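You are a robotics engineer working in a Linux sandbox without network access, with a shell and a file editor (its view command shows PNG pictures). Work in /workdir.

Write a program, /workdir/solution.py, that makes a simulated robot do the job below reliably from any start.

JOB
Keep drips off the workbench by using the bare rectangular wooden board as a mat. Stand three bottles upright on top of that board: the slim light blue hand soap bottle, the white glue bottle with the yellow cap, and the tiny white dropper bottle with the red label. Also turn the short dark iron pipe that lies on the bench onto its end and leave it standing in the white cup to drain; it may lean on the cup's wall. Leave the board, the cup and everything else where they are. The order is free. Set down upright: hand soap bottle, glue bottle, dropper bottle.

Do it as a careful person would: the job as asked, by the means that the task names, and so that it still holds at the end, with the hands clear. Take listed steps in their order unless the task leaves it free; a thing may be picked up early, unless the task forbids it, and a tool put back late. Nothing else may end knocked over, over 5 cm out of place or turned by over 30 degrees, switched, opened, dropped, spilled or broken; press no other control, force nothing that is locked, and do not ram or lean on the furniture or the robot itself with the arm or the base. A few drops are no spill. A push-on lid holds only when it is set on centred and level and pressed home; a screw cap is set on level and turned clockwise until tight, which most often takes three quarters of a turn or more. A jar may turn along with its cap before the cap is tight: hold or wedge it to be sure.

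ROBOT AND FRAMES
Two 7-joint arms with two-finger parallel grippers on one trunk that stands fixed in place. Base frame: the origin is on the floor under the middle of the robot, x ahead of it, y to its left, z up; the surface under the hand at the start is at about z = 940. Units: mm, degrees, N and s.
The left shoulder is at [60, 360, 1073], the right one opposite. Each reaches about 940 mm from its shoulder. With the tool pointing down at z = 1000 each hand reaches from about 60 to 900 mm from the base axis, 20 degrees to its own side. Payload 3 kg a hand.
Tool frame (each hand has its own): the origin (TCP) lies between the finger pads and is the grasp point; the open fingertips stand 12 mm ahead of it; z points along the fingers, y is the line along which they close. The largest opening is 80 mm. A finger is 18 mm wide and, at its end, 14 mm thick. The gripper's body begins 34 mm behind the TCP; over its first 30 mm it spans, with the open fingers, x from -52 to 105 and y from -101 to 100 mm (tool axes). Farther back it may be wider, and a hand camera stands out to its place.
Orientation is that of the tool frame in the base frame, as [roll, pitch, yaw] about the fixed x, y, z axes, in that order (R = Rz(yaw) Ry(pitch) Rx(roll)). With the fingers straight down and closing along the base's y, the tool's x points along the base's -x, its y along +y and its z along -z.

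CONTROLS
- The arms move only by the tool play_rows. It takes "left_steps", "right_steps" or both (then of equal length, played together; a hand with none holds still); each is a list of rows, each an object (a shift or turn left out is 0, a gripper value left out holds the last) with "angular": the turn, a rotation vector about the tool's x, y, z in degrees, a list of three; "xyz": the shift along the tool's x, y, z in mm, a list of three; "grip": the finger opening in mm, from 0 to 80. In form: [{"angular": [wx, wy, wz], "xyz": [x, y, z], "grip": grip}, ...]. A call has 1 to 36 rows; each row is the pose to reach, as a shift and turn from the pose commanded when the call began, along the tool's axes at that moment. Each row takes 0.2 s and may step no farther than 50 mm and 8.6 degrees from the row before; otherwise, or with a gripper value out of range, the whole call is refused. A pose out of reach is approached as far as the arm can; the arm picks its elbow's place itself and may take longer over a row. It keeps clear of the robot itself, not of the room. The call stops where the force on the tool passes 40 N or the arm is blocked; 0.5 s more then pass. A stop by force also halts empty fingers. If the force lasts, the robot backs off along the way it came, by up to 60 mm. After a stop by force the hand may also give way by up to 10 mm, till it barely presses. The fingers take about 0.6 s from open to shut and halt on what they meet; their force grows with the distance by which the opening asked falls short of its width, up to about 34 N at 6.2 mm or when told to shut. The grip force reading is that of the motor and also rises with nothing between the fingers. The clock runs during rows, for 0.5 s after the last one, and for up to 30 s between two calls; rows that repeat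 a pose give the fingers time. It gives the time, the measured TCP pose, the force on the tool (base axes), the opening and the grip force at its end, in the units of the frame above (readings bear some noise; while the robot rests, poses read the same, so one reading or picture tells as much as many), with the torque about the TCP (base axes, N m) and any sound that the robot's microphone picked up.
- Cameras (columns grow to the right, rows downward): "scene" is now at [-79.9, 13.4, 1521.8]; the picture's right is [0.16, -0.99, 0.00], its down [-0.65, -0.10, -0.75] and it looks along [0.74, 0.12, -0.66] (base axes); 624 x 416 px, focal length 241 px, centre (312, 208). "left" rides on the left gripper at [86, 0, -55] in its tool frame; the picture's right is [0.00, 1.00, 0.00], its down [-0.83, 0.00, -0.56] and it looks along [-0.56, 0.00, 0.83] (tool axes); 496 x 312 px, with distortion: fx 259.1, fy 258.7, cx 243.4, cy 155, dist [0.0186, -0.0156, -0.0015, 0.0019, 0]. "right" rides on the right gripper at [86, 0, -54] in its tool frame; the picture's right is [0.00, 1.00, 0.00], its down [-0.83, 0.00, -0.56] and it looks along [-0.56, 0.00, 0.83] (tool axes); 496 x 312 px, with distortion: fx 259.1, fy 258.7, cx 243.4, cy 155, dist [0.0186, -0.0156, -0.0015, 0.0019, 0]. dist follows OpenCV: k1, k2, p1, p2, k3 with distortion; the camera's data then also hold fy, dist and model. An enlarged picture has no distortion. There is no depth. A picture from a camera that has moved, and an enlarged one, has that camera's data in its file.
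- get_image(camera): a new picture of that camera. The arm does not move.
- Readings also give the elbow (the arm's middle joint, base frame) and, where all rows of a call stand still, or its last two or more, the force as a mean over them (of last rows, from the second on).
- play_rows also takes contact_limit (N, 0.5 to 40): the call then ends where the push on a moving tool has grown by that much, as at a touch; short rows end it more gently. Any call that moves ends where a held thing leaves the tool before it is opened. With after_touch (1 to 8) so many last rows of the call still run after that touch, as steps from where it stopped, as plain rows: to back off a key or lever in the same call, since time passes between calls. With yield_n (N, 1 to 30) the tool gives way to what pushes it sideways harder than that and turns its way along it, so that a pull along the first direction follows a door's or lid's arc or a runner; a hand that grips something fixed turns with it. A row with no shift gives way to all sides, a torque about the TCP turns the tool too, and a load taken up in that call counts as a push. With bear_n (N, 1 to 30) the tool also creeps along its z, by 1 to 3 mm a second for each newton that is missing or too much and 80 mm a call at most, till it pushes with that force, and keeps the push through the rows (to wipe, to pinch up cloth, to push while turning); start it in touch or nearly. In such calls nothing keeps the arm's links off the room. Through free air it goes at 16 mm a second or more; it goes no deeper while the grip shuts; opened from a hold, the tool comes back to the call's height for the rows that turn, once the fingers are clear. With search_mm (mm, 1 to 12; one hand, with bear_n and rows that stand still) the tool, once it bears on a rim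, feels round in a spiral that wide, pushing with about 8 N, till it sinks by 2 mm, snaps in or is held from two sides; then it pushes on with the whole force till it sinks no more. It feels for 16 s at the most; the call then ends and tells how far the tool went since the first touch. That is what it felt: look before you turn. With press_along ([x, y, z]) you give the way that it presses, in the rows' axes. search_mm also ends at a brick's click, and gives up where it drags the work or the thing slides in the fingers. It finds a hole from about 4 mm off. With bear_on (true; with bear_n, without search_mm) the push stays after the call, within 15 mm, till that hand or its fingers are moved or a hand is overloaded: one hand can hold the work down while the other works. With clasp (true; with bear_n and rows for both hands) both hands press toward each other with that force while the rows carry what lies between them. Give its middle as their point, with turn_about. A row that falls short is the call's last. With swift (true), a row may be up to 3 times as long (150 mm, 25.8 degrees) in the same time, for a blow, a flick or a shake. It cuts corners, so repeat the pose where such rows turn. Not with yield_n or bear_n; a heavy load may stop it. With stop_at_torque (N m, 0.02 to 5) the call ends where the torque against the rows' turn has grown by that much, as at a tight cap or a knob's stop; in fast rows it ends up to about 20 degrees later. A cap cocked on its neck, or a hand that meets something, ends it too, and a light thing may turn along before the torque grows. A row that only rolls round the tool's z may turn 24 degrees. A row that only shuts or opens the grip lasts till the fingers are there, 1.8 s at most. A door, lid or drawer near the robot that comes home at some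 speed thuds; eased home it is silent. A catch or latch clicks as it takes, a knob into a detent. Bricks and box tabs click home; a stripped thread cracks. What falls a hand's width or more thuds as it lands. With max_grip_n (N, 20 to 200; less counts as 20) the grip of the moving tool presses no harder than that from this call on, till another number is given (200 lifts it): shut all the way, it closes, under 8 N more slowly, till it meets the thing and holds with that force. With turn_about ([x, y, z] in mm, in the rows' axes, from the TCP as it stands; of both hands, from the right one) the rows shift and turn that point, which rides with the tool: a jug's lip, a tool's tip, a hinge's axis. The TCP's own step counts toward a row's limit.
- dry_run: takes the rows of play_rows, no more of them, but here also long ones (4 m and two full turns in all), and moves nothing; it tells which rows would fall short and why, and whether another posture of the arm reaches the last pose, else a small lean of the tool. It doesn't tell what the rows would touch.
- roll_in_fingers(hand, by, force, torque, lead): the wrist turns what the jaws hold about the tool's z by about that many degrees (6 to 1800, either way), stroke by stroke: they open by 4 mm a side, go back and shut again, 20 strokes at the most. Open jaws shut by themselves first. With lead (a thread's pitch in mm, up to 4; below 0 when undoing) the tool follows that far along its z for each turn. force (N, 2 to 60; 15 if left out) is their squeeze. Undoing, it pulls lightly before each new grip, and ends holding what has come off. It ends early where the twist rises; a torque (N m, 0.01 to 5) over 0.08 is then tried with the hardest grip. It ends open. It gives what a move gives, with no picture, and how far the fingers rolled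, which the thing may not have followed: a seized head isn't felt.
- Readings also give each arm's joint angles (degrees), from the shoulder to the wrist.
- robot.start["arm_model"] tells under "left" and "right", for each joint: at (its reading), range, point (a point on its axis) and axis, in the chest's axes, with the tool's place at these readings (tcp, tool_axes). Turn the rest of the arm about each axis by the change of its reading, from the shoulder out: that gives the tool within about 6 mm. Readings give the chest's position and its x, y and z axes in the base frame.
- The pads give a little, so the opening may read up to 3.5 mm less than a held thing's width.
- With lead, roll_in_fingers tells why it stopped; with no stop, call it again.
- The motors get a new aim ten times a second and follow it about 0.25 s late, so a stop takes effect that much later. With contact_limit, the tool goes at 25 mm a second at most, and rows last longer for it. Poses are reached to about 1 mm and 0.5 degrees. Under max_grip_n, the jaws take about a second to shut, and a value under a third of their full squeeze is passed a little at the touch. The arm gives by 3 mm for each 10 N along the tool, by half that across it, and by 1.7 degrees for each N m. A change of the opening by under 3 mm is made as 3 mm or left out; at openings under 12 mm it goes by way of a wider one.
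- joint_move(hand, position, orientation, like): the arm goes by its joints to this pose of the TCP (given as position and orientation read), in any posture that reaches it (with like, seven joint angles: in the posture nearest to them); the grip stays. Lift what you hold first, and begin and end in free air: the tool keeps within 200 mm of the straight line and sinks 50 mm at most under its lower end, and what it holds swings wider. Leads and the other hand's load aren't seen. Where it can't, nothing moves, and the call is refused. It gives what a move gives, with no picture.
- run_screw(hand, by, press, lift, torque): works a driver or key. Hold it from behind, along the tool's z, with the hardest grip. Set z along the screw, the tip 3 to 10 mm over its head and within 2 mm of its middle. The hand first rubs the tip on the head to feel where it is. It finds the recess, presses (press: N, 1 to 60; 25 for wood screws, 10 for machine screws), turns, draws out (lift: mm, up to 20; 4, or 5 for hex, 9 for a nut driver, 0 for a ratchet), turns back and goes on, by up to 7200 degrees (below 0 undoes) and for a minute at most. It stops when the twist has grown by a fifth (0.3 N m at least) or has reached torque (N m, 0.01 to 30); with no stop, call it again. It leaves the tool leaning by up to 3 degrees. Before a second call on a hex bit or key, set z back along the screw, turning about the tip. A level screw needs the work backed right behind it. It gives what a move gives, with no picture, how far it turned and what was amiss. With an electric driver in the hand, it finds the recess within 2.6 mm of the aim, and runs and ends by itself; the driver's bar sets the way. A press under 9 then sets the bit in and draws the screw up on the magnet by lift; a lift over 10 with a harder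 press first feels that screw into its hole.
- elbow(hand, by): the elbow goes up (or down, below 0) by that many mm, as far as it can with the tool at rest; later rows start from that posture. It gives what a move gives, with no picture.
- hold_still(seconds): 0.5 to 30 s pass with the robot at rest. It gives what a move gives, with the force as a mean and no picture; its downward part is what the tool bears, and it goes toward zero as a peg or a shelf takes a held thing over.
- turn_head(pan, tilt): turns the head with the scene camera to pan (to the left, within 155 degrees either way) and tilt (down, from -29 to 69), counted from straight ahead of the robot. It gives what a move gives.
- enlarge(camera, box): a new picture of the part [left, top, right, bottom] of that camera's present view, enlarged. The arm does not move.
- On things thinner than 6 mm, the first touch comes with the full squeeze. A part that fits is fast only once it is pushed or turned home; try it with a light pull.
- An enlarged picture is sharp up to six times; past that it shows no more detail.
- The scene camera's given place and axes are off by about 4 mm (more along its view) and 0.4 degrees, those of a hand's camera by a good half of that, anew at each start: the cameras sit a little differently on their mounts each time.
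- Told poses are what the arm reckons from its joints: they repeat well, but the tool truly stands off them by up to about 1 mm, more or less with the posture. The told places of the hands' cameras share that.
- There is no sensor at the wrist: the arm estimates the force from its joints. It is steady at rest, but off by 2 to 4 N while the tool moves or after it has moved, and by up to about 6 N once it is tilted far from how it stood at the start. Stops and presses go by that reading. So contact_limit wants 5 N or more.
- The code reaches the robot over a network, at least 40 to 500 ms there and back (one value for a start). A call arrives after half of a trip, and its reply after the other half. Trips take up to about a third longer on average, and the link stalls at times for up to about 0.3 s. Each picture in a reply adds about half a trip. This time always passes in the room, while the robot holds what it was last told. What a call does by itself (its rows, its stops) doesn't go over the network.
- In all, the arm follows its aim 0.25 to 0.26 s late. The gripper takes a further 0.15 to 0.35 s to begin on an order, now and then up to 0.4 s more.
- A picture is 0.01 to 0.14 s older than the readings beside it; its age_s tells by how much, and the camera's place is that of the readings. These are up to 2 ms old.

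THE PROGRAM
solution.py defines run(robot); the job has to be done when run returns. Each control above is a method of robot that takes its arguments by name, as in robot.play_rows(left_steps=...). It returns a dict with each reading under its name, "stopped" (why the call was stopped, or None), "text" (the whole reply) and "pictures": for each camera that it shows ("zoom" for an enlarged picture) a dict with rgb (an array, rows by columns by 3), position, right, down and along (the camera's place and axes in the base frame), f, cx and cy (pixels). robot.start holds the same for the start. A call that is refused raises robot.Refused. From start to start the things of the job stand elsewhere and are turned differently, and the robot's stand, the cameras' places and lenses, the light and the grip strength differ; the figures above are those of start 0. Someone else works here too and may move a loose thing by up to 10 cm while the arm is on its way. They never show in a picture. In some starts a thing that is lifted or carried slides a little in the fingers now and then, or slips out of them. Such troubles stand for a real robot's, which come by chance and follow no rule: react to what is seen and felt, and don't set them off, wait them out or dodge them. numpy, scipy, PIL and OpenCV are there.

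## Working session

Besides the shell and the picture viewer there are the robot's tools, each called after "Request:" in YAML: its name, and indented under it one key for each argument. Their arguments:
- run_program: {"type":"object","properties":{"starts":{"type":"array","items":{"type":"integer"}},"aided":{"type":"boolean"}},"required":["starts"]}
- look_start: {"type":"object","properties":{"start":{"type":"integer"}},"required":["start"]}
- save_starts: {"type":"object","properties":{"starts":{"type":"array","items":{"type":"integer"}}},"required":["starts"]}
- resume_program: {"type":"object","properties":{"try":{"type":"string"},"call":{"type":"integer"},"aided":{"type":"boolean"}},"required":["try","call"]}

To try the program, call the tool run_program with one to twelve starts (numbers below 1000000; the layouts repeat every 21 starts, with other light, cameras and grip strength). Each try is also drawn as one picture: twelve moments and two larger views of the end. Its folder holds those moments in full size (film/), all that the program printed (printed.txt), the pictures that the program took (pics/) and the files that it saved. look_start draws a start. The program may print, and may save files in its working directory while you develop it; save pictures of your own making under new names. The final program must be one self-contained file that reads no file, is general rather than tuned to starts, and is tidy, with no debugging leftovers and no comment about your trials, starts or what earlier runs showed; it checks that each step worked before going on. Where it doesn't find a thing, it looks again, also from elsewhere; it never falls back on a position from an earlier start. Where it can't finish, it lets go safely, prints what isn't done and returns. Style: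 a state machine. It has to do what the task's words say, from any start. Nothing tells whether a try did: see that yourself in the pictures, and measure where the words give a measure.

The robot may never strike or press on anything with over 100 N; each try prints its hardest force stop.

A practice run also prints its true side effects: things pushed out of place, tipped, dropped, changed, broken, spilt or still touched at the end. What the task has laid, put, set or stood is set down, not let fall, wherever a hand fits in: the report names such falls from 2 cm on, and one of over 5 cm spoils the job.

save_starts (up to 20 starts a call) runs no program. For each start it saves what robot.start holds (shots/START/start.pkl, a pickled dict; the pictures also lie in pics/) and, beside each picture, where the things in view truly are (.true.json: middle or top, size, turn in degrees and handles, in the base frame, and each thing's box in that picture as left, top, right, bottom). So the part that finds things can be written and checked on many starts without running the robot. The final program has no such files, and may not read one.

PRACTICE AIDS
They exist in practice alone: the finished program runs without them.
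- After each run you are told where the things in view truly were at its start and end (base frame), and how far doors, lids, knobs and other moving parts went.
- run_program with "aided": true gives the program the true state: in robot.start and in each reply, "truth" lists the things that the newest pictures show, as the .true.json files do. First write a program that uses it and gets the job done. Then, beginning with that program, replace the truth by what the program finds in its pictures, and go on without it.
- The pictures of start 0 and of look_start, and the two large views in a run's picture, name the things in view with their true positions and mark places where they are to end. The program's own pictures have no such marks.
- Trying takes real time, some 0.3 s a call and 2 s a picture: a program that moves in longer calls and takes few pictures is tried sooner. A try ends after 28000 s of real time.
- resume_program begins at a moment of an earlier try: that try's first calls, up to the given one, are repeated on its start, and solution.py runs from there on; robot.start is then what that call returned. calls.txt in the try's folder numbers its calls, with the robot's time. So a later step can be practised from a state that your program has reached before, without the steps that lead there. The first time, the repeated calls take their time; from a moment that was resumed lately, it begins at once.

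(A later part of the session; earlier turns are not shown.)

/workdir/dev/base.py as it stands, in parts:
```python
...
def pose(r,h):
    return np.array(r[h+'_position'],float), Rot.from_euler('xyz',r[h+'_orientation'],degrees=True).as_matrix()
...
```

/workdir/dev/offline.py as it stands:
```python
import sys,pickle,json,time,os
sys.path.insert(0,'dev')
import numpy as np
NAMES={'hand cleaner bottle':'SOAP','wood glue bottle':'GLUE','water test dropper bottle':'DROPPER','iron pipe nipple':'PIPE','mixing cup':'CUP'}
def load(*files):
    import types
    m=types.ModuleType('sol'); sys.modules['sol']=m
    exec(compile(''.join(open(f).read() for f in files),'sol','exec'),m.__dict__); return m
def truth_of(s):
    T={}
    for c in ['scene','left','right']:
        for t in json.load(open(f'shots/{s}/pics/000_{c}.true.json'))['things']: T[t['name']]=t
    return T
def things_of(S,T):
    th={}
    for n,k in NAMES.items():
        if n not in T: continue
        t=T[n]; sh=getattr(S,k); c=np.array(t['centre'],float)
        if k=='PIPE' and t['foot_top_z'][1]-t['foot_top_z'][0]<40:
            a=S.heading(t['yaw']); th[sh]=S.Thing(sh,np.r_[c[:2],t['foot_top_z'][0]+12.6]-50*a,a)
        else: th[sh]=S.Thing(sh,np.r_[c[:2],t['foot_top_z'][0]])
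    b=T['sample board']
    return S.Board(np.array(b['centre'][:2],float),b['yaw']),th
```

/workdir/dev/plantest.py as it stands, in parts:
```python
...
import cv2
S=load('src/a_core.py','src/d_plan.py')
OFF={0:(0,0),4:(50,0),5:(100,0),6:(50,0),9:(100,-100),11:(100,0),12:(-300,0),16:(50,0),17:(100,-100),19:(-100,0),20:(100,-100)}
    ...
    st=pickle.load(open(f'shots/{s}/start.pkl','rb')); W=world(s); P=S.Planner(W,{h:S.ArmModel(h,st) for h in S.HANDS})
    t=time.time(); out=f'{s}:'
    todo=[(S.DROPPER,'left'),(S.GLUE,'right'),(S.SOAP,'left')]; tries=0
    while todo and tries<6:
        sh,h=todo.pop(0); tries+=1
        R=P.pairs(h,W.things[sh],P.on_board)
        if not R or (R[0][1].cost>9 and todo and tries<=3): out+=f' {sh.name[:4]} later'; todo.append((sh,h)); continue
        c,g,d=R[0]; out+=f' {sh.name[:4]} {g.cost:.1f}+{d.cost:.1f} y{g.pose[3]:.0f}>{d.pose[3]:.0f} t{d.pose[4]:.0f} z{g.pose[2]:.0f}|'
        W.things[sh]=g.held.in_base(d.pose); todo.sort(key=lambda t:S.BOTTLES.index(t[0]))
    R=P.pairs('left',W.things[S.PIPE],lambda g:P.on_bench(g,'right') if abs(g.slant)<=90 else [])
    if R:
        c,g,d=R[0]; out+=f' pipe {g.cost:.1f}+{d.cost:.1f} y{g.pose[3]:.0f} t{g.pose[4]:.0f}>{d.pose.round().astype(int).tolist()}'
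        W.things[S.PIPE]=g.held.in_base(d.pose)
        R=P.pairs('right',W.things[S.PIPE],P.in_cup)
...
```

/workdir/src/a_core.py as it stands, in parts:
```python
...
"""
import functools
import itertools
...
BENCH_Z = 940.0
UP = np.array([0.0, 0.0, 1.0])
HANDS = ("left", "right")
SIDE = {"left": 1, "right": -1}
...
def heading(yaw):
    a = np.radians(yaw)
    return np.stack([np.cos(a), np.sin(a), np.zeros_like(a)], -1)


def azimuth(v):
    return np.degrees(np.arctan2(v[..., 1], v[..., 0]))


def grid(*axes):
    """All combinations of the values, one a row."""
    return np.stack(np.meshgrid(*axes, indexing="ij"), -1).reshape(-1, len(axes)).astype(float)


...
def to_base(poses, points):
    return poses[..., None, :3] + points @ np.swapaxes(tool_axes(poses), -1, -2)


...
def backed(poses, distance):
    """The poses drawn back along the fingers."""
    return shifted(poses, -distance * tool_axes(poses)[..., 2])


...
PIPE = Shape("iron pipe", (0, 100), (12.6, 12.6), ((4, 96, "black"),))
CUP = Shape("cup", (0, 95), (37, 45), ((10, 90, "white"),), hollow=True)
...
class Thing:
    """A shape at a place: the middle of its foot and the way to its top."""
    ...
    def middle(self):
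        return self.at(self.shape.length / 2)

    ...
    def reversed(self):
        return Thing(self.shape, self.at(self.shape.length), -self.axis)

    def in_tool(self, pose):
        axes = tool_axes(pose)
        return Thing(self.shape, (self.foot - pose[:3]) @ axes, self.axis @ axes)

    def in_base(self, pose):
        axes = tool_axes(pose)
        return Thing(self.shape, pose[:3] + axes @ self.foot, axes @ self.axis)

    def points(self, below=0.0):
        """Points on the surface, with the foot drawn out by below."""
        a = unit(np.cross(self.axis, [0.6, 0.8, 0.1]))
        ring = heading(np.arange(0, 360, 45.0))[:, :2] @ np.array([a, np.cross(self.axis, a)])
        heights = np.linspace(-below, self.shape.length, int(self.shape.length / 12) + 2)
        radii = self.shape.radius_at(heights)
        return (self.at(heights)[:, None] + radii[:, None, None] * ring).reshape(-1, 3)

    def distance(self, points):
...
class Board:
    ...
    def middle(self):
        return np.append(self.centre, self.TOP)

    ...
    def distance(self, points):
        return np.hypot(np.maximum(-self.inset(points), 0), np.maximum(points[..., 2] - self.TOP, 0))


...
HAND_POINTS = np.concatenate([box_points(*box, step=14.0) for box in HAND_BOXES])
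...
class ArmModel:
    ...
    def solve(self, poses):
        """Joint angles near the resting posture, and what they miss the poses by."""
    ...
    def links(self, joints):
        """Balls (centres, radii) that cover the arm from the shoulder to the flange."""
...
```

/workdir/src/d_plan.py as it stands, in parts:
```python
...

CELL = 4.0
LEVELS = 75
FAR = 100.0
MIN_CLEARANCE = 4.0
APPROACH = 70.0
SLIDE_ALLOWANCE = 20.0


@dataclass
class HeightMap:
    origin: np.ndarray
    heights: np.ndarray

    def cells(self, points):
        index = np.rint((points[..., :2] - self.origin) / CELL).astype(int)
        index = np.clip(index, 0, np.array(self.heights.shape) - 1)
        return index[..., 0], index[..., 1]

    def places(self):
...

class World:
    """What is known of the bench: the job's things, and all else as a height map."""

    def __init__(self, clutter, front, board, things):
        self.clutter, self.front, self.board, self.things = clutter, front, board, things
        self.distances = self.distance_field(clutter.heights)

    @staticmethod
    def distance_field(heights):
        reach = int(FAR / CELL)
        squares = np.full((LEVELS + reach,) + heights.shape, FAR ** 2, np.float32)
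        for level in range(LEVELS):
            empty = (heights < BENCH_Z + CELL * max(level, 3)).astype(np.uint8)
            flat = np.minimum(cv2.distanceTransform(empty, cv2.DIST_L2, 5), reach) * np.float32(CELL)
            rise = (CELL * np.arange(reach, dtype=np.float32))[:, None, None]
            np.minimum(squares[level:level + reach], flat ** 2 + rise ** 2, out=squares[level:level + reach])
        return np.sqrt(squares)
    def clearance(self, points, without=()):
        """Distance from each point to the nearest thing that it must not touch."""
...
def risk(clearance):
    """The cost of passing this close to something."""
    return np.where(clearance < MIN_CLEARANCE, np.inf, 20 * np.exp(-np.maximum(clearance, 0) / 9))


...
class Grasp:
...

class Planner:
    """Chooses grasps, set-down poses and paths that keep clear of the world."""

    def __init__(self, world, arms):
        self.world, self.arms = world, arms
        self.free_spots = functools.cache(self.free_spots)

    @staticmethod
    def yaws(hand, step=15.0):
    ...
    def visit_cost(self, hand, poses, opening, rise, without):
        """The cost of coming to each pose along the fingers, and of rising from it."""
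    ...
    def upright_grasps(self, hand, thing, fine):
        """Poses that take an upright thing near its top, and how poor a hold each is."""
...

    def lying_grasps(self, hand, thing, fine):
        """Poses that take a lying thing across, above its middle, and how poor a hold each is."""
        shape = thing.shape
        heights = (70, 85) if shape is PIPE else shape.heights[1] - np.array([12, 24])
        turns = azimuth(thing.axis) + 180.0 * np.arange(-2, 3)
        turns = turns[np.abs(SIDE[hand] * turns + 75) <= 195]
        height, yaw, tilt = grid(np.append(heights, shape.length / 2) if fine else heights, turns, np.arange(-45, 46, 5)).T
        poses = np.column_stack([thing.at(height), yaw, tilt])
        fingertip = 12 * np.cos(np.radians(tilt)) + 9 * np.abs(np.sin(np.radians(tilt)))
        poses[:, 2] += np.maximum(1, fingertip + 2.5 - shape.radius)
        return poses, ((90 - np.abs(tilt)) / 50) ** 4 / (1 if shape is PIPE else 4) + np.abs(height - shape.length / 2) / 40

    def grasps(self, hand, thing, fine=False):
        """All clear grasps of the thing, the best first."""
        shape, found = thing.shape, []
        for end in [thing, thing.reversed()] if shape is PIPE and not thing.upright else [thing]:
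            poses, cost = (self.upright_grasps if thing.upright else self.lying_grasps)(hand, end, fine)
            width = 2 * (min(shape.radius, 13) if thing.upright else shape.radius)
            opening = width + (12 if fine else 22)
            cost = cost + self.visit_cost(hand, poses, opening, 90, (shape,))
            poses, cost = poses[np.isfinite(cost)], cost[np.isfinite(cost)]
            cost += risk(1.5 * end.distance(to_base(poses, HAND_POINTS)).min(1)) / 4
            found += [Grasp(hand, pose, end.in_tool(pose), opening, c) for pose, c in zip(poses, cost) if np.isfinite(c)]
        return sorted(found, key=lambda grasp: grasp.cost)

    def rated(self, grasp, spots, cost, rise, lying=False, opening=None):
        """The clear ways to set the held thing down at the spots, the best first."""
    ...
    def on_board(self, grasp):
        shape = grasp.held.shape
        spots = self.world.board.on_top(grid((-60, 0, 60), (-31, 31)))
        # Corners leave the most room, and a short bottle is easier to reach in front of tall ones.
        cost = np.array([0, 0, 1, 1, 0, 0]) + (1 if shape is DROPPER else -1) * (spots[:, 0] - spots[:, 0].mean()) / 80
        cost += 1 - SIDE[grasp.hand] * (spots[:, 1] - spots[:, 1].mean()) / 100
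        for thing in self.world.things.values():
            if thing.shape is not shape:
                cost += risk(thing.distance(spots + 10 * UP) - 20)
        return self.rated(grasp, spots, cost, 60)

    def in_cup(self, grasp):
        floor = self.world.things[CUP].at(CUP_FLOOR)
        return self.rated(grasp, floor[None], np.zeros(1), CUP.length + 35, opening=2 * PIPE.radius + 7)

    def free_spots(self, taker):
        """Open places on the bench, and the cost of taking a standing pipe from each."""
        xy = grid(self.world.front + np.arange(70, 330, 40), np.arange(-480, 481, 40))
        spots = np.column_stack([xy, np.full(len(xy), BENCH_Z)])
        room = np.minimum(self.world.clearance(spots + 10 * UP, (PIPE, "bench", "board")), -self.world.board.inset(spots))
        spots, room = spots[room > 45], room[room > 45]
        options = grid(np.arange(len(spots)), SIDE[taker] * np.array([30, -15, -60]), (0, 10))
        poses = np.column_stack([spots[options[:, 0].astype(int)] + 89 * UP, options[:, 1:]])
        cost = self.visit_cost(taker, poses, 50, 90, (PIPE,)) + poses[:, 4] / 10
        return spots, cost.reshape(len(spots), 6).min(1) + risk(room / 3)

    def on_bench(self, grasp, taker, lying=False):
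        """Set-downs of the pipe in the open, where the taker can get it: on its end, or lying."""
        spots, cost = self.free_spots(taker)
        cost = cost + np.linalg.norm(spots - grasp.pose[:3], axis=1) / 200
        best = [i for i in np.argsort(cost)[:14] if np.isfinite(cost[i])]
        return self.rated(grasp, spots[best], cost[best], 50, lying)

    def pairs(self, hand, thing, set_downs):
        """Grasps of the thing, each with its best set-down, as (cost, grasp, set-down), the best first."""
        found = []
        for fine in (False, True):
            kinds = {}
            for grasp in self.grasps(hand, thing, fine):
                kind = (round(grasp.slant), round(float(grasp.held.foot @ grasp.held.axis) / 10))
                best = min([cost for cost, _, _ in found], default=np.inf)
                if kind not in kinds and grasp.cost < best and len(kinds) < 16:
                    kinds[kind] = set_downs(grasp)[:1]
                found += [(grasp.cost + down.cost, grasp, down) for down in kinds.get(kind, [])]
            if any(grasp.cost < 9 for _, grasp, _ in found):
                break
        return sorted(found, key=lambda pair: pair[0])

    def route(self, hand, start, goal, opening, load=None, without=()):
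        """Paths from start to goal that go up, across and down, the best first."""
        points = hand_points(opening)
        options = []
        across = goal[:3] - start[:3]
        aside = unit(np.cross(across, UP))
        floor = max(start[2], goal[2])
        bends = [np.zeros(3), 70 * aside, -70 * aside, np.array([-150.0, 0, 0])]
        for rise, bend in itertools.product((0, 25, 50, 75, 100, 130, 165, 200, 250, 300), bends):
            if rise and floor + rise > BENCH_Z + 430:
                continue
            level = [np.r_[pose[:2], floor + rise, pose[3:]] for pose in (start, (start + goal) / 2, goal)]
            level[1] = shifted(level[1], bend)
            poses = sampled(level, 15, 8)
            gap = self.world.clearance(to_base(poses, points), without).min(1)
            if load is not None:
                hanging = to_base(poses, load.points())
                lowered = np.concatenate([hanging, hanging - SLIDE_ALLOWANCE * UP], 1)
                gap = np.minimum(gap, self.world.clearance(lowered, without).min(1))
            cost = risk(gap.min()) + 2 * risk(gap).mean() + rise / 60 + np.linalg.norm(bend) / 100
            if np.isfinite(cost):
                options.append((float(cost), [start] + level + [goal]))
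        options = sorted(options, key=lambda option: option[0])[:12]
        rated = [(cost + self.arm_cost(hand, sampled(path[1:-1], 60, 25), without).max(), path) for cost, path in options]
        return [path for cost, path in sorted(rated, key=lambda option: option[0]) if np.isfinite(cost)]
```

```bash
cd /workdir; cat > src/b_stereo.py <<'E'
# ------------------------------------------------------- pictures and heights

CELL = 4.0
LEVELS = 75


class View:
    """An undistorted picture with its camera's place, and where the robot hides the scene."""

    def __init__(self, camera, picture):
        self.camera = camera
        self.rgb = picture["rgb"]
        self.size = self.rgb.shape[1::-1]
        lens = np.array([[picture["f"], 0, picture["cx"] - 0.5],
                         [0, picture.get("fy", picture["f"]), picture["cy"] - 0.5], [0, 0, 1]])
        if picture.get("dist") is not None:
            maps = cv2.initUndistortRectifyMap(lens, np.array(picture["dist"], float), None, lens, self.size, cv2.CV_32FC1)
            self.rgb = cv2.remap(self.rgb, *maps, cv2.INTER_CUBIC, borderMode=cv2.BORDER_REPLICATE)
        self.focal = picture["f"]
        self.place = np.array(picture["position"], float)
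        self.matrix = lens @ np.array([picture["right"], picture["down"], picture["along"]], float)
        self.open = np.ones(self.rgb.shape[:2], np.uint8)
        self.surface = None

    def project(self, points):
        """Pixels and depths of the points."""
        q = (points - self.place) @ self.matrix.T
        return q[..., :2] / np.maximum(q[..., 2:], 1.0), q[..., 2]

    def level(self, z):
        """The homography from (x, y) at height z into the picture."""
        return self.matrix @ np.array([[1, 0, -self.place[0]], [0, 1, -self.place[1]], [0, 0, z - self.place[2]]])

    def outline(self, points, pad):
        """The mask of the points' hull, grown by pad pixels."""
        mask = np.zeros_like(self.open)
        pixels, depth = self.project(points)
        if (depth > 10).sum() > 2:
            hull = cv2.convexHull(np.rint(pixels[depth > 10]).astype(np.int32))
            cv2.fillConvexPoly(mask, hull, 1)
            cv2.polylines(mask, [hull], True, 1, 2 * pad + 1)
        return mask > 0

    def hide(self, points, pad=5):
        self.open[self.outline(points, pad)] = 0


def match_features(view):
    """Texture, lightness and hue as bytes; hidden pixels are zero."""
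    rgb = cv2.GaussianBlur(view.rgb.astype(np.float32), (0, 0), 0.7) + 10
    light = np.log(rgb.mean(-1))
    detail = light - cv2.GaussianBlur(light, (0, 0), 2.5)
    detail /= np.sqrt(cv2.GaussianBlur(detail ** 2, (0, 0), 3) + 0.015 ** 2)
    red, green, blue = np.moveaxis(cv2.GaussianBlur(np.log(rgb), (0, 0), 0.7), -1, 0)
    light -= np.median(light[view.open > 0])
    features = np.clip(128 + np.dstack([22 * detail, 50 * light, 200 * (red - green), 160 * (green - blue)]), 30, 255)
    return features.astype(np.uint8) * view.open[..., None]


def smoothed_costs(costs, light, step=10, jump=90):
    """Semi-global matching along rows and columns; jumps are cheap at edges."""
    total = np.zeros(costs.shape, np.int16)
    for order in ((0, 1, 2), (1, 0, 2)):
        lines, shades = np.ascontiguousarray(costs.transpose(order)), light.transpose(order[:2])
        summed = np.zeros(lines.shape, np.int16)
        for way in (1, -1):
            previous, shade = np.zeros(lines.shape[1:], np.int16), shades[::way][0]
            for i in range(len(lines))[::way]:
                penalty = (2 * step + jump / (1 + np.abs(shades[i] - shade) / 2.5)).astype(np.int16)
                best, beside = np.minimum(previous, penalty[:, None]), previous + step
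                np.minimum(best[:, 1:], beside[:, :-1], out=best[:, 1:])
                np.minimum(best[:, :-1], beside[:, 1:], out=best[:, :-1])
                best += lines[i]
                summed[i] += best
                previous, shade = best - best.min(1, keepdims=True), shades[i]
        total += summed.transpose(order)
    return total


def sweep(view, neighbours, features):
    """The height of the surface seen at each pixel, or zero where no match is found."""
    low, high = 1 / (view.place[2] - BENCH_Z + 20), 1 / (view.place[2] - BENCH_Z - 280)
    heights = view.place[2] - 1 / (low + (high - low) * np.linspace(0, 1, 96) ** 1.5)
    own = features[view]
    cap, channels = np.full_like(own, 25), np.ones((1, 4), np.float32)
    costs = []
    for z in heights:
        best = second = np.full_like(view.open, 45)
        for other in neighbours:
            warp = other.level(z) @ np.linalg.inv(view.level(z))
            seen = cv2.warpPerspective(features[other], warp, view.size, flags=cv2.INTER_LINEAR | cv2.WARP_INVERSE_MAP)
            cost = cv2.transform(cv2.min(cv2.absdiff(seen, own), cap), channels)
            cost[seen[..., 0] < 25] = 45
            cost = cv2.blur(cost, (3, 3))
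            best, second = cv2.min(best, cost), cv2.min(second, cv2.max(best, cost))
        costs.append(cv2.addWeighted(best, 0.5, second, 0.5, 0) * view.open)
    costs = np.ascontiguousarray(np.moveaxis(np.array(costs), 0, -1))
    total = smoothed_costs(costs, own[..., 1].astype(np.float32))
    index = total.argmin(-1).clip(1, len(heights) - 2)[..., None]
    below, at, above = (np.take_along_axis(total, index + k, -1)[..., 0].astype(np.float32) for k in (-1, 0, 1))
    exact = index[..., 0] + np.clip((below - above) / (2 * np.maximum(below + above - 2 * at, 1)), -1, 1)
    matched = cv2.blur(np.take_along_axis(costs, index, -1)[..., 0], (5, 5)) <= 32
    return (np.interp(exact, np.arange(len(heights)), heights) * matched * view.open).astype(np.float32)


def measure_surfaces(views):
    """Gives each view of one camera its surface heights, levelled on the bench."""
    features = {view: match_features(view) for view in views}
    for view in views:
        nearest = sorted(views, key=lambda other: np.linalg.norm(other.place - view.place))
        view.surface = sweep(view, nearest[1:5], features)
    error = np.median(np.concatenate([v.surface[np.abs(v.surface - BENCH_Z) < 10] for v in views])) - BENCH_Z
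    for view in views:
        view.surface[view.surface > 0] -= error


@dataclass
class HeightMap:
    origin: np.ndarray
    heights: np.ndarray

    def cells(self, points):
        index = np.rint((points[..., :2] - self.origin) / CELL).astype(int)
        index = np.clip(index, 0, np.array(self.heights.shape) - 1)
        return index[..., 0], index[..., 1]

    def places(self):
        return self.origin + CELL * np.moveaxis(np.indices(self.heights.shape), 0, -1)

    def sample(self, view, image, z):
        """What the image shows of each cell at height z."""
        to_xy = np.array([[0, CELL, self.origin[0]], [CELL, 0, self.origin[1]], [0, 0, 1]])
        return cv2.warpPerspective(image, view.level(z) @ to_xy, self.heights.shape[::-1],
                                   flags=cv2.INTER_NEAREST | cv2.WARP_INVERSE_MAP)

    def fuse(self, views, leave_out=()):
        """Sets each column to the height that best parts the votes for solid and for empty."""
        votes = np.zeros((LEVELS + 1,) + self.heights.shape, np.float32)
        for view in views:
            surface = view.surface.copy()
            for thing in leave_out:
                surface[view.outline(thing.points(), 4)] = 0
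            for level in range(LEVELS):
                z = BENCH_Z + CELL * (level + 0.5)
                seen = self.sample(view, surface, z)
                votes[level + 1] += np.select([seen == 0, seen < z - 2, seen < z + 14], [0, -1, 1], 0.08)
        self.heights = (BENCH_Z + CELL * np.cumsum(votes, 0).argmax(0)).astype(np.float32)

    def bench_cells(self, views):
        """The cells in which several views saw the bare bench."""
        return sum(np.abs(self.sample(view, view.surface, BENCH_Z) - BENCH_Z) < 6 for view in views) >= 3


def rough_front(view):
    """Where the band of bare wood begins, seen by the head camera."""
    xs, ys = np.arange(0, 1100, 5.0), np.arange(-300, 300, 5.0)
    pixels, _ = view.project(grid(xs, ys, [BENCH_Z]).reshape(len(xs), len(ys), 3))
    rgb = cv2.remap(cv2.GaussianBlur(view.rgb, (0, 0), 1), pixels.astype(np.float32), None, cv2.INTER_LINEAR) + 4.0
    warm, yellow = np.log(rgb[..., 0] / rgb[..., 1]), np.log(rgb[..., 1] / rgb[..., 2])
    wood = (warm > 0) & (warm < 0.42) & (yellow > 0.12) & (yellow < 0.75) & (rgb.max(-1) > 50)
    summed = np.r_[0, np.cumsum(wood.mean(1))]
    i = np.arange(20, len(xs) - 30)
    return xs[i[np.argmax((summed[i + 30] - summed[i]) / 30 - (summed[i] - summed[i - 20]) / 20)]]


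E
python3 - <<'E'
s=open('/workdir/src/d_plan.py').read()
s=s.replace("CELL = 4.0\nLEVELS = 75\n","")
a=s.index('@dataclass\nclass HeightMap'); b=s.index('class World:')
s=s[:a]+s[b:]
s=s.replace('''    @staticmethod
    def distance_field''','''    def keeping(self, shapes):
        """The same world with only these of the job's things in it."""
        world = copy.copy(self)
        world.things = {shape: thing for shape, thing in self.things.items() if shape in shapes}
        return world

    @staticmethod
    def distance_field''')
s=s.replace('''    def __init__(self, world, arms):
        self.world, self.arms = world, arms
''','''    def __init__(self, world, arms, reserved=()):
        self.world, self.arms, self.reserved = world, arms, reserved
''')
s=s.replace('''                cost += risk(thing.distance(spots + 10 * UP) - 20)
        return''','''                cost += risk(thing.distance(spots + 10 * UP) - 20)
        for centres, radii in self.reserved:
            gap = np.array([(Thing(shape, spot).distance(centres) - radii).min() for spot in spots])
            cost += risk(np.maximum(gap, MIN_CLEARANCE))
        return''')
# skewed grasps for a pipe that is only carried to an open place
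s=s.replace('''    def grasps(self, hand, thing, fine=False):
        """All clear grasps of the thing, the best first."""
        shape, found = thing.shape, []
        for end in [thing, thing.reversed()] if shape is PIPE and not thing.upright else [thing]:
            poses, cost = (self.upright_grasps if thing.upright else self.lying_grasps)(hand, end, fine)
            width = 2 * (min(shape.radius, 13) if thing.upright else shape.radius)
            opening = width + (12 if fine else 22)
            cost = cost + self.visit_cost(hand, poses, opening, 90, (shape,))
            poses, cost = poses[np.isfinite(cost)], cost[np.isfinite(cost)]
            cost += risk(1.5 * end.distance(to_base(poses, HAND_POINTS)).min(1)) / 4
            found += [Grasp(hand, pose, end.in_tool(pose), opening, c) for pose, c in zip(poses, cost) if np.isfinite(c)]
        return sorted(found, key=lambda grasp: grasp.cost)
''','''    def grasps(self, hand, thing, fine, keep_lying):
        """All clear grasps of the thing, the best first."""
        shape, found = thing.shape, []
        if thing.upright:
            variants = [(thing, 0)]
        elif keep_lying:
            variants = [(thing.turned(skew), abs(skew)) for skew in ((-24, -12, 0, 12, 24) if fine else (0,))]
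        else:
            variants = [(thing, 0)] + [(thing.reversed(), 0)] * (shape is PIPE)
        for variant, skew in variants:
            poses, cost = self.upright_grasps(hand, thing, fine) if thing.upright else self.lying_grasps(hand, variant, keep_lying)
            width = 2 * (min(shape.radius, 13) if thing.upright else shape.radius)
            opening = width + (14 if fine else 24) + skew / 2
            cost = cost + skew / 6 + self.visit_cost(hand, poses, opening, 90, (shape,))
            poses, cost = poses[np.isfinite(cost)], cost[np.isfinite(cost)]
            cost += risk(1.5 * variant.distance(to_base(poses, HAND_POINTS)).min(1)) / 4
            found += [Grasp(hand, pose, variant.in_tool(pose), opening, c) for pose, c in zip(poses, cost) if np.isfinite(c)]
        return sorted(found, key=lambda grasp: grasp.cost)
''')
a=s.index('    def lying_grasps'); b=s.index('    def grasps(')
s=s[:a]+'''    def lying_grasps(self, hand, thing, keep_lying):
        """Poses that take a lying thing across, and how poor a hold each is."""
        shape = thing.shape
        if keep_lying:
            heights = shape.length * np.array([0.3, 0.5, 0.7])
        else:
            heights = (70, 85) if shape is PIPE else shape.heights[1] - np.array([12, 24])
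        turns = azimuth(thing.axis) + 180.0 * np.arange(-2, 3)
        height, yaw, tilt = grid(heights, turns[np.abs(SIDE[hand] * turns + 75) <= 195], np.arange(-45, 46, 5)).T
        poses = np.column_stack([thing.at(height), yaw, tilt])
        fingertip = 12 * np.cos(np.radians(tilt)) + 9 * np.abs(np.sin(np.radians(tilt)))
        poses[:, 2] += np.maximum(1, fingertip + 2.5 - shape.radius)
        cost = np.abs(height - shape.length / 2) / 40
        if keep_lying:
            return poses, cost + (tilt / 45) ** 2
        slant = np.abs(tilt + np.where(heading(yaw) @ thing.axis > 0, 90, -90))
        cost += (slant / 50) ** 4 / (1 if shape is PIPE else 4)
        return poses[slant < 91], cost[slant < 91]

'''+s[b:]
a=s.index('    def pairs('); b=s.index('    def route(')
s=s[:a]+'''    def set_downs(self, grasp, goal):
        if goal == "board":
            return self.on_board(grasp)
        if goal == "cup":
            return self.in_cup(grasp)
        return self.on_bench(grasp, self.hands_for(self.world.things[CUP])[0], goal == "open")

    @staticmethod
    def hands_for(thing):
        return sorted(HANDS, key=lambda hand: -SIDE[hand] * thing.middle[1])

    def moves_to(self, hand, thing, goal):
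        found = []
        for fine in (False, True):
            downs = {}
            for grasp in self.grasps(hand, thing, fine, goal == "open"):
                kind = (round(grasp.slant), round(float(grasp.held.foot @ grasp.held.axis) / 10))
                if kind not in downs and len(downs) < 16 and all(grasp.cost < move.cost + 2 for move in found):
                    downs[kind] = self.set_downs(grasp, goal)[:1]
                found += [Move(grasp, goal, down, grasp.cost + down.cost + DETOUR.get(goal, 0)) for down in downs.get(kind, [])]
            if any(move.grasp.cost < 10 for move in found):
                break
        return found

    def moves(self, shape):
        """The ways to bring the thing a step nearer to where it belongs, the best first."""
        thing, found = self.world.things[shape], []
        hands = self.hands_for(thing)
        if shape is not PIPE:
            options = [(hand, "board") for hand in hands] + [(hand, "open") for hand in hands if not thing.upright]
        elif thing.upright:
            options = [(hand, goal) for goal in ("cup", "end") for hand in self.hands_for(self.world.things[CUP])]
        else:
            options = [(hand, goal) for hand in hands for goal in ("end", "open")]
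        for hand, goal in options:
            found += self.moves_to(hand, thing, goal)
            if any(move.cost < 18 for move in found):
                break
        return sorted(found, key=lambda move: move.cost)

    def room_taken(self, grasp):
        """Balls (centres, radii) that the arm and hand fill at the grasp."""
        arm = self.arms[grasp.hand]
        centres, radii = arm.links(arm.solve(grasp.pose[None])[0])
        hand = to_base(np.array([grasp.pose, backed(grasp.pose, APPROACH)]), HAND_POINTS).reshape(-1, 3)
        return np.concatenate([centres[0], hand]), np.r_[radii, np.zeros(len(hand))]

'''+s[b:]
s=s.replace('''class Planner:''','''@dataclass
class Move:
    """A grasp and a set-down: on the "board", in the "cup", on its "end" on the bench, or lying in the "open"."""
    grasp: Grasp
    goal: str
    down: SetDown
    cost: float


class Planner:''')
s=s.replace("SLIDE_ALLOWANCE = 20.0\n","SLIDE_ALLOWANCE = 20.0\nDETOUR = {\"end\": 2.0, \"open\": 12.0}\n")
s=s.replace('''    def free_spots(self, taker):
        """Open places on the bench, and the cost of taking a standing pipe from each."""''','''    def free_spots(self, taker, shape):
        """Open places on the bench, and the cost for the taker of reaching down to each."""''')
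s=s.replace('(PIPE, "bench", "board")), -self','(shape, "bench", "board")), -self').replace("poses, 50, 90, (PIPE,))","poses, 50, 90, (shape,))")
a=s.index('    def on_bench('); b=s.index('    def set_downs(')
s=s[:a]+'''    def on_bench(self, grasp, taker, lying):
        """Set-downs at an open place where the taker can get the thing."""
        spots, cost = self.free_spots(taker, grasp.held.shape)
        cost = cost + np.linalg.norm(spots - grasp.pose[:3], axis=1) / 200
        if lying:
            cost += risk(self.world.clearance(spots + 50 * UP, (grasp.held.shape, "bench", "board")) / 6)
        best = [i for i in np.argsort(cost)[:14] if np.isfinite(cost[i])]
        return self.rated(grasp, spots[best], cost[best], 50, lying) if best else []

'''+s[b:]
s=s.replace('''        return self.on_bench(grasp, self.hands_for(self.world.things[CUP])[0], goal == "open")''','''        if goal == "open":
            return self.on_bench(grasp, grasp.hand, True)
        return self.on_bench(grasp, self.hands_for(self.world.things[CUP])[0], False)''')
s+='''def next_moves(world, arms, shapes):
    """The moves of all the shapes, led by those of the one that the others hinder least."""
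    ideal = {shape: Planner(world.keeping((shape, CUP)), arms).moves(shape)[:1] for shape in shapes}
    rooms = {shape: Planner(world, arms).room_taken(best[0].grasp) for shape, best in ideal.items() if best}
    ranked = []
    for shape in rooms:
        moves = Planner(world, arms, [room for other, room in rooms.items() if other is not shape]).moves(shape)
        if moves:
            hindrance = moves[0].cost - ideal[shape][0].cost
            if hindrance < 4:
                yield moves
            else:
                ranked.append((hindrance, moves))
    yield from (moves for _, moves in sorted(ranked, key=lambda entry: entry[0]))


'''
open('/workdir/src/d_plan.py','w').write(s)
s=open('/workdir/src/a_core.py').read().replace("import functools","import copy\nimport functools")
s=s.replace('''    def in_tool(''','''    def turned(self, degrees):
        """The thing turned about the vertical through its middle."""
        axis = Rotation.from_euler("z", degrees, degrees=True).apply(self.axis)
        return Thing(self.shape, self.middle - axis * self.shape.length / 2, axis)

    def in_tool(''')
open('/workdir/src/a_core.py','w').write(s)
s=open('/workdir/dev/plantest.py').read().replace("'src/a_core.py',","'src/a_core.py','src/b_stereo.py',")
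s=s[:s.index("    t=time.time()")]+'''    t=time.time(); out=f'{s}:'
    todo=[S.DROPPER,S.GLUE,S.SOAP,S.PIPE]; n=0
    while todo and n<8:
        n+=1
        M=next(S.next_moves(W,P.arms,todo),None)
        if M is None: out+=' STUCK '+str([x.name for x in todo]); break
        m=M[0]; g,d=m.grasp,m.down; sh=g.held.shape
        out+=f' {sh.name[:4]}>{m.goal} {g.hand[0]} {g.cost:.0f}+{d.cost:.0f} y{g.pose[3]:.0f} t{g.pose[4]:.0f}>{d.pose[4]:.0f}|'
        W.things[sh]=g.held.in_base(d.pose)
        if m.goal in('board','cup'): todo.remove(sh)
    print(out,f'{time.time()-t:.0f}s',flush=True)
'''
open('/workdir/dev/plantest.py','w').write(s)
E
export OMP_NUM_THREADS=1 OPENBLAS_NUM_THREADS=1; python3 dev/plantest.py $(seq 0 10) > /tmp/a 2>&1 & python3 dev/plantest.py $(seq 11 20) > /tmp/b 2>&1; wait; cat /tmp/a /tmp/b
```

```text
0: drop>board l 2+1 y30 t0>-0| glue>board r 2+2 y165 t0>-0| hand>board l 5+4 y0 t40>40| iron>end l 9+4 y-121 t-45>45| iron>cup r 1+9 y-45 t0>-0| 26s
1: drop>board l 2+1 y75 t0>-0| glue>board r 2+1 y-15 t0>-0| hand>board l 2+4 y-15 t10>10| iron>end l 17+4 y-96 t-40>50| iron>cup r 1+9 y225 t0>0| 55s
2: drop>board l 2+2 y-180 t-10>-10| glue>board r 2+1 y30 t10>10| hand>board l 2+4 y0 t20>20| iron>end l 9+4 y-117 t-45>45| iron>cup r 1+9 y-45 t0>0| 22s
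3: drop>board l 2+1 y-60 t10>10| glue>board r 2+1 y-15 t10>10| hand>board l 2+3 y0 t20>20| iron>end l 8+5 y87 t-45>45| iron>cup r 1+9 y-30 t0>-0| 21s
4: drop>board l 2+1 y-150 t0>-0| glue>board r 8+2 y180 t-60>-60| hand>board l 22+5 y-22 t70>70| iron>end l 9+6 y-138 t-45>45| iron>cup r 2+9 y45 t10>10| 16s
5: drop>board l 2+1 y-15 t20>20| glue>board r 2+1 y-15 t20>20| hand>board l 3+3 y0 t30>30| iron>end l 9+7 y-157 t-45>45| iron>cup r 2+9 y75 t10>10| 14s
6: drop>board l 2+2 y30 t0>-0| glue>board r 2+2 y195 t-20>-20| hand>board l 2+4 y-15 t20>20| iron>end l 9+4 y-158 t-45>45| iron>cup r 1+9 y75 t10>10| 26s
7: drop>board l 8+1 y-15 t10>10| glue>board r 2+1 y15 t0>-0| hand>board l 2+3 y-15 t10>10| iron>end l 9+5 y-150 t-45>45| iron>cup r 2+9 y45 t10>10| 21s
8: glue>board r 2+1 y45 t0>-0| hand>board l 2+1 y-15 t10>10| drop>board l 3+4 y0 t30>30| iron>end l 10+4 y-46 t30>-60| iron>cup r 1+9 y-30 t0>0| 25s
9: glue>board r 2+2 y195 t-10>-10| hand>board l 3+4 y-15 t30>30| drop>board l 4+5 y-45 t40>40| iron>end l 9+6 y60 t-35>55| iron>cup r 1+9 y-45 t0>-0| 22s
10: drop>board l 10+3 y-15 t20>20| glue>board r 2+3 y165 t-10>-10| iron>end l 13+7 y64 t10>-80| hand>board l 2+1 y0 t10>10| iron>cup r 1+9 y75 t0>0| 62s
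11: drop>board l 2+2 y75 t0>-0| glue>board r 2+2 y-0 t20>20| hand>board l 7+4 y0 t40>40| iron>end l 9+6 y-182 t-40>50| iron>cup r 2+9 y-0 t10>10| 16s
12: drop>board l 5+2 y-30 t-10>-10| glue>board r 7+3 y135 t-30>-30| hand>board l 2+13 y-135 t10>10| iron>end l 14+5 y29 t15>-75| iron>cup r 1+11 y75 t10>10| 90s
13: drop>board l 3+2 y-30 t10>10| glue>board r 10+2 y142 t-70>-70| hand>board l 2+5 y-30 t10>10| iron>end l 12+7 y-5 t15>-75| iron>cup r 2+9 y45 t10>10| 67s
14: drop>board l 2+1 y-75 t0>-0| glue>board r 2+1 y-60 t0>-0| hand>board l 4+3 y0 t40>40| iron>open l 7+11 y-12 t-5>-5| iron>open l 6+11 y-15 t-5>-5| iron>open l 6+11 y-15 t-5>-5| iron>open l 6+11 y-15 t-5>-5| iron>open l 6+11 y-15 t-5>-5| 88s
15: drop>board l 3+2 y-30 t30>30| glue>board r 2+3 y-60 t0>-0| hand>board l 3+3 y-15 t30>30| iron>end l 9+5 y-65 t-40>50| iron>cup r 1+9 y75 t10>10| 22s
16: drop>board l 2+2 y-90 t0>-0| iron>end l 8+5 y-92 t-45>45| glue>board r 2+1 y30 t10>10| hand>board l 3+4 y0 t30>30| iron>cup r 1+9 y75 t10>10| 29s
17: drop>board l 2+1 y15 t0>-0| glue>board r 3+1 y-0 t30>30| hand>board l 2+5 y-15 t20>20| iron>end l 12+7 y-17 t15>-75| iron>cup r 1+9 y105 t0>0| 49s
18: drop>board l 2+2 y-15 t0>-0| glue>board r 3+2 y180 t-20>-20| hand>board l 2+3 y-15 t20>20| iron>end l 9+4 y-196 t-35>55| iron>cup r 1+9 y-45 t0>-0| 26s
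19: drop>board l 2+1 y-60 t0>-0| glue>board r 2+1 y-15 t0>-0| hand>board l 2+4 y0 t0>-0| iron>end l 23+6 y-59 t5>-85| iron>cup r 1+9 y45 t0>-0| 52s
20: glue>board r 2+1 y180 t-10>-10| hand>board l 3+2 y-15 t30>30| iron>end l 9+5 y-28 t30>-60| iron>cup r 2+9 y45 t10>10| drop>board l 6+6 y-45 t40>40| 15s
```

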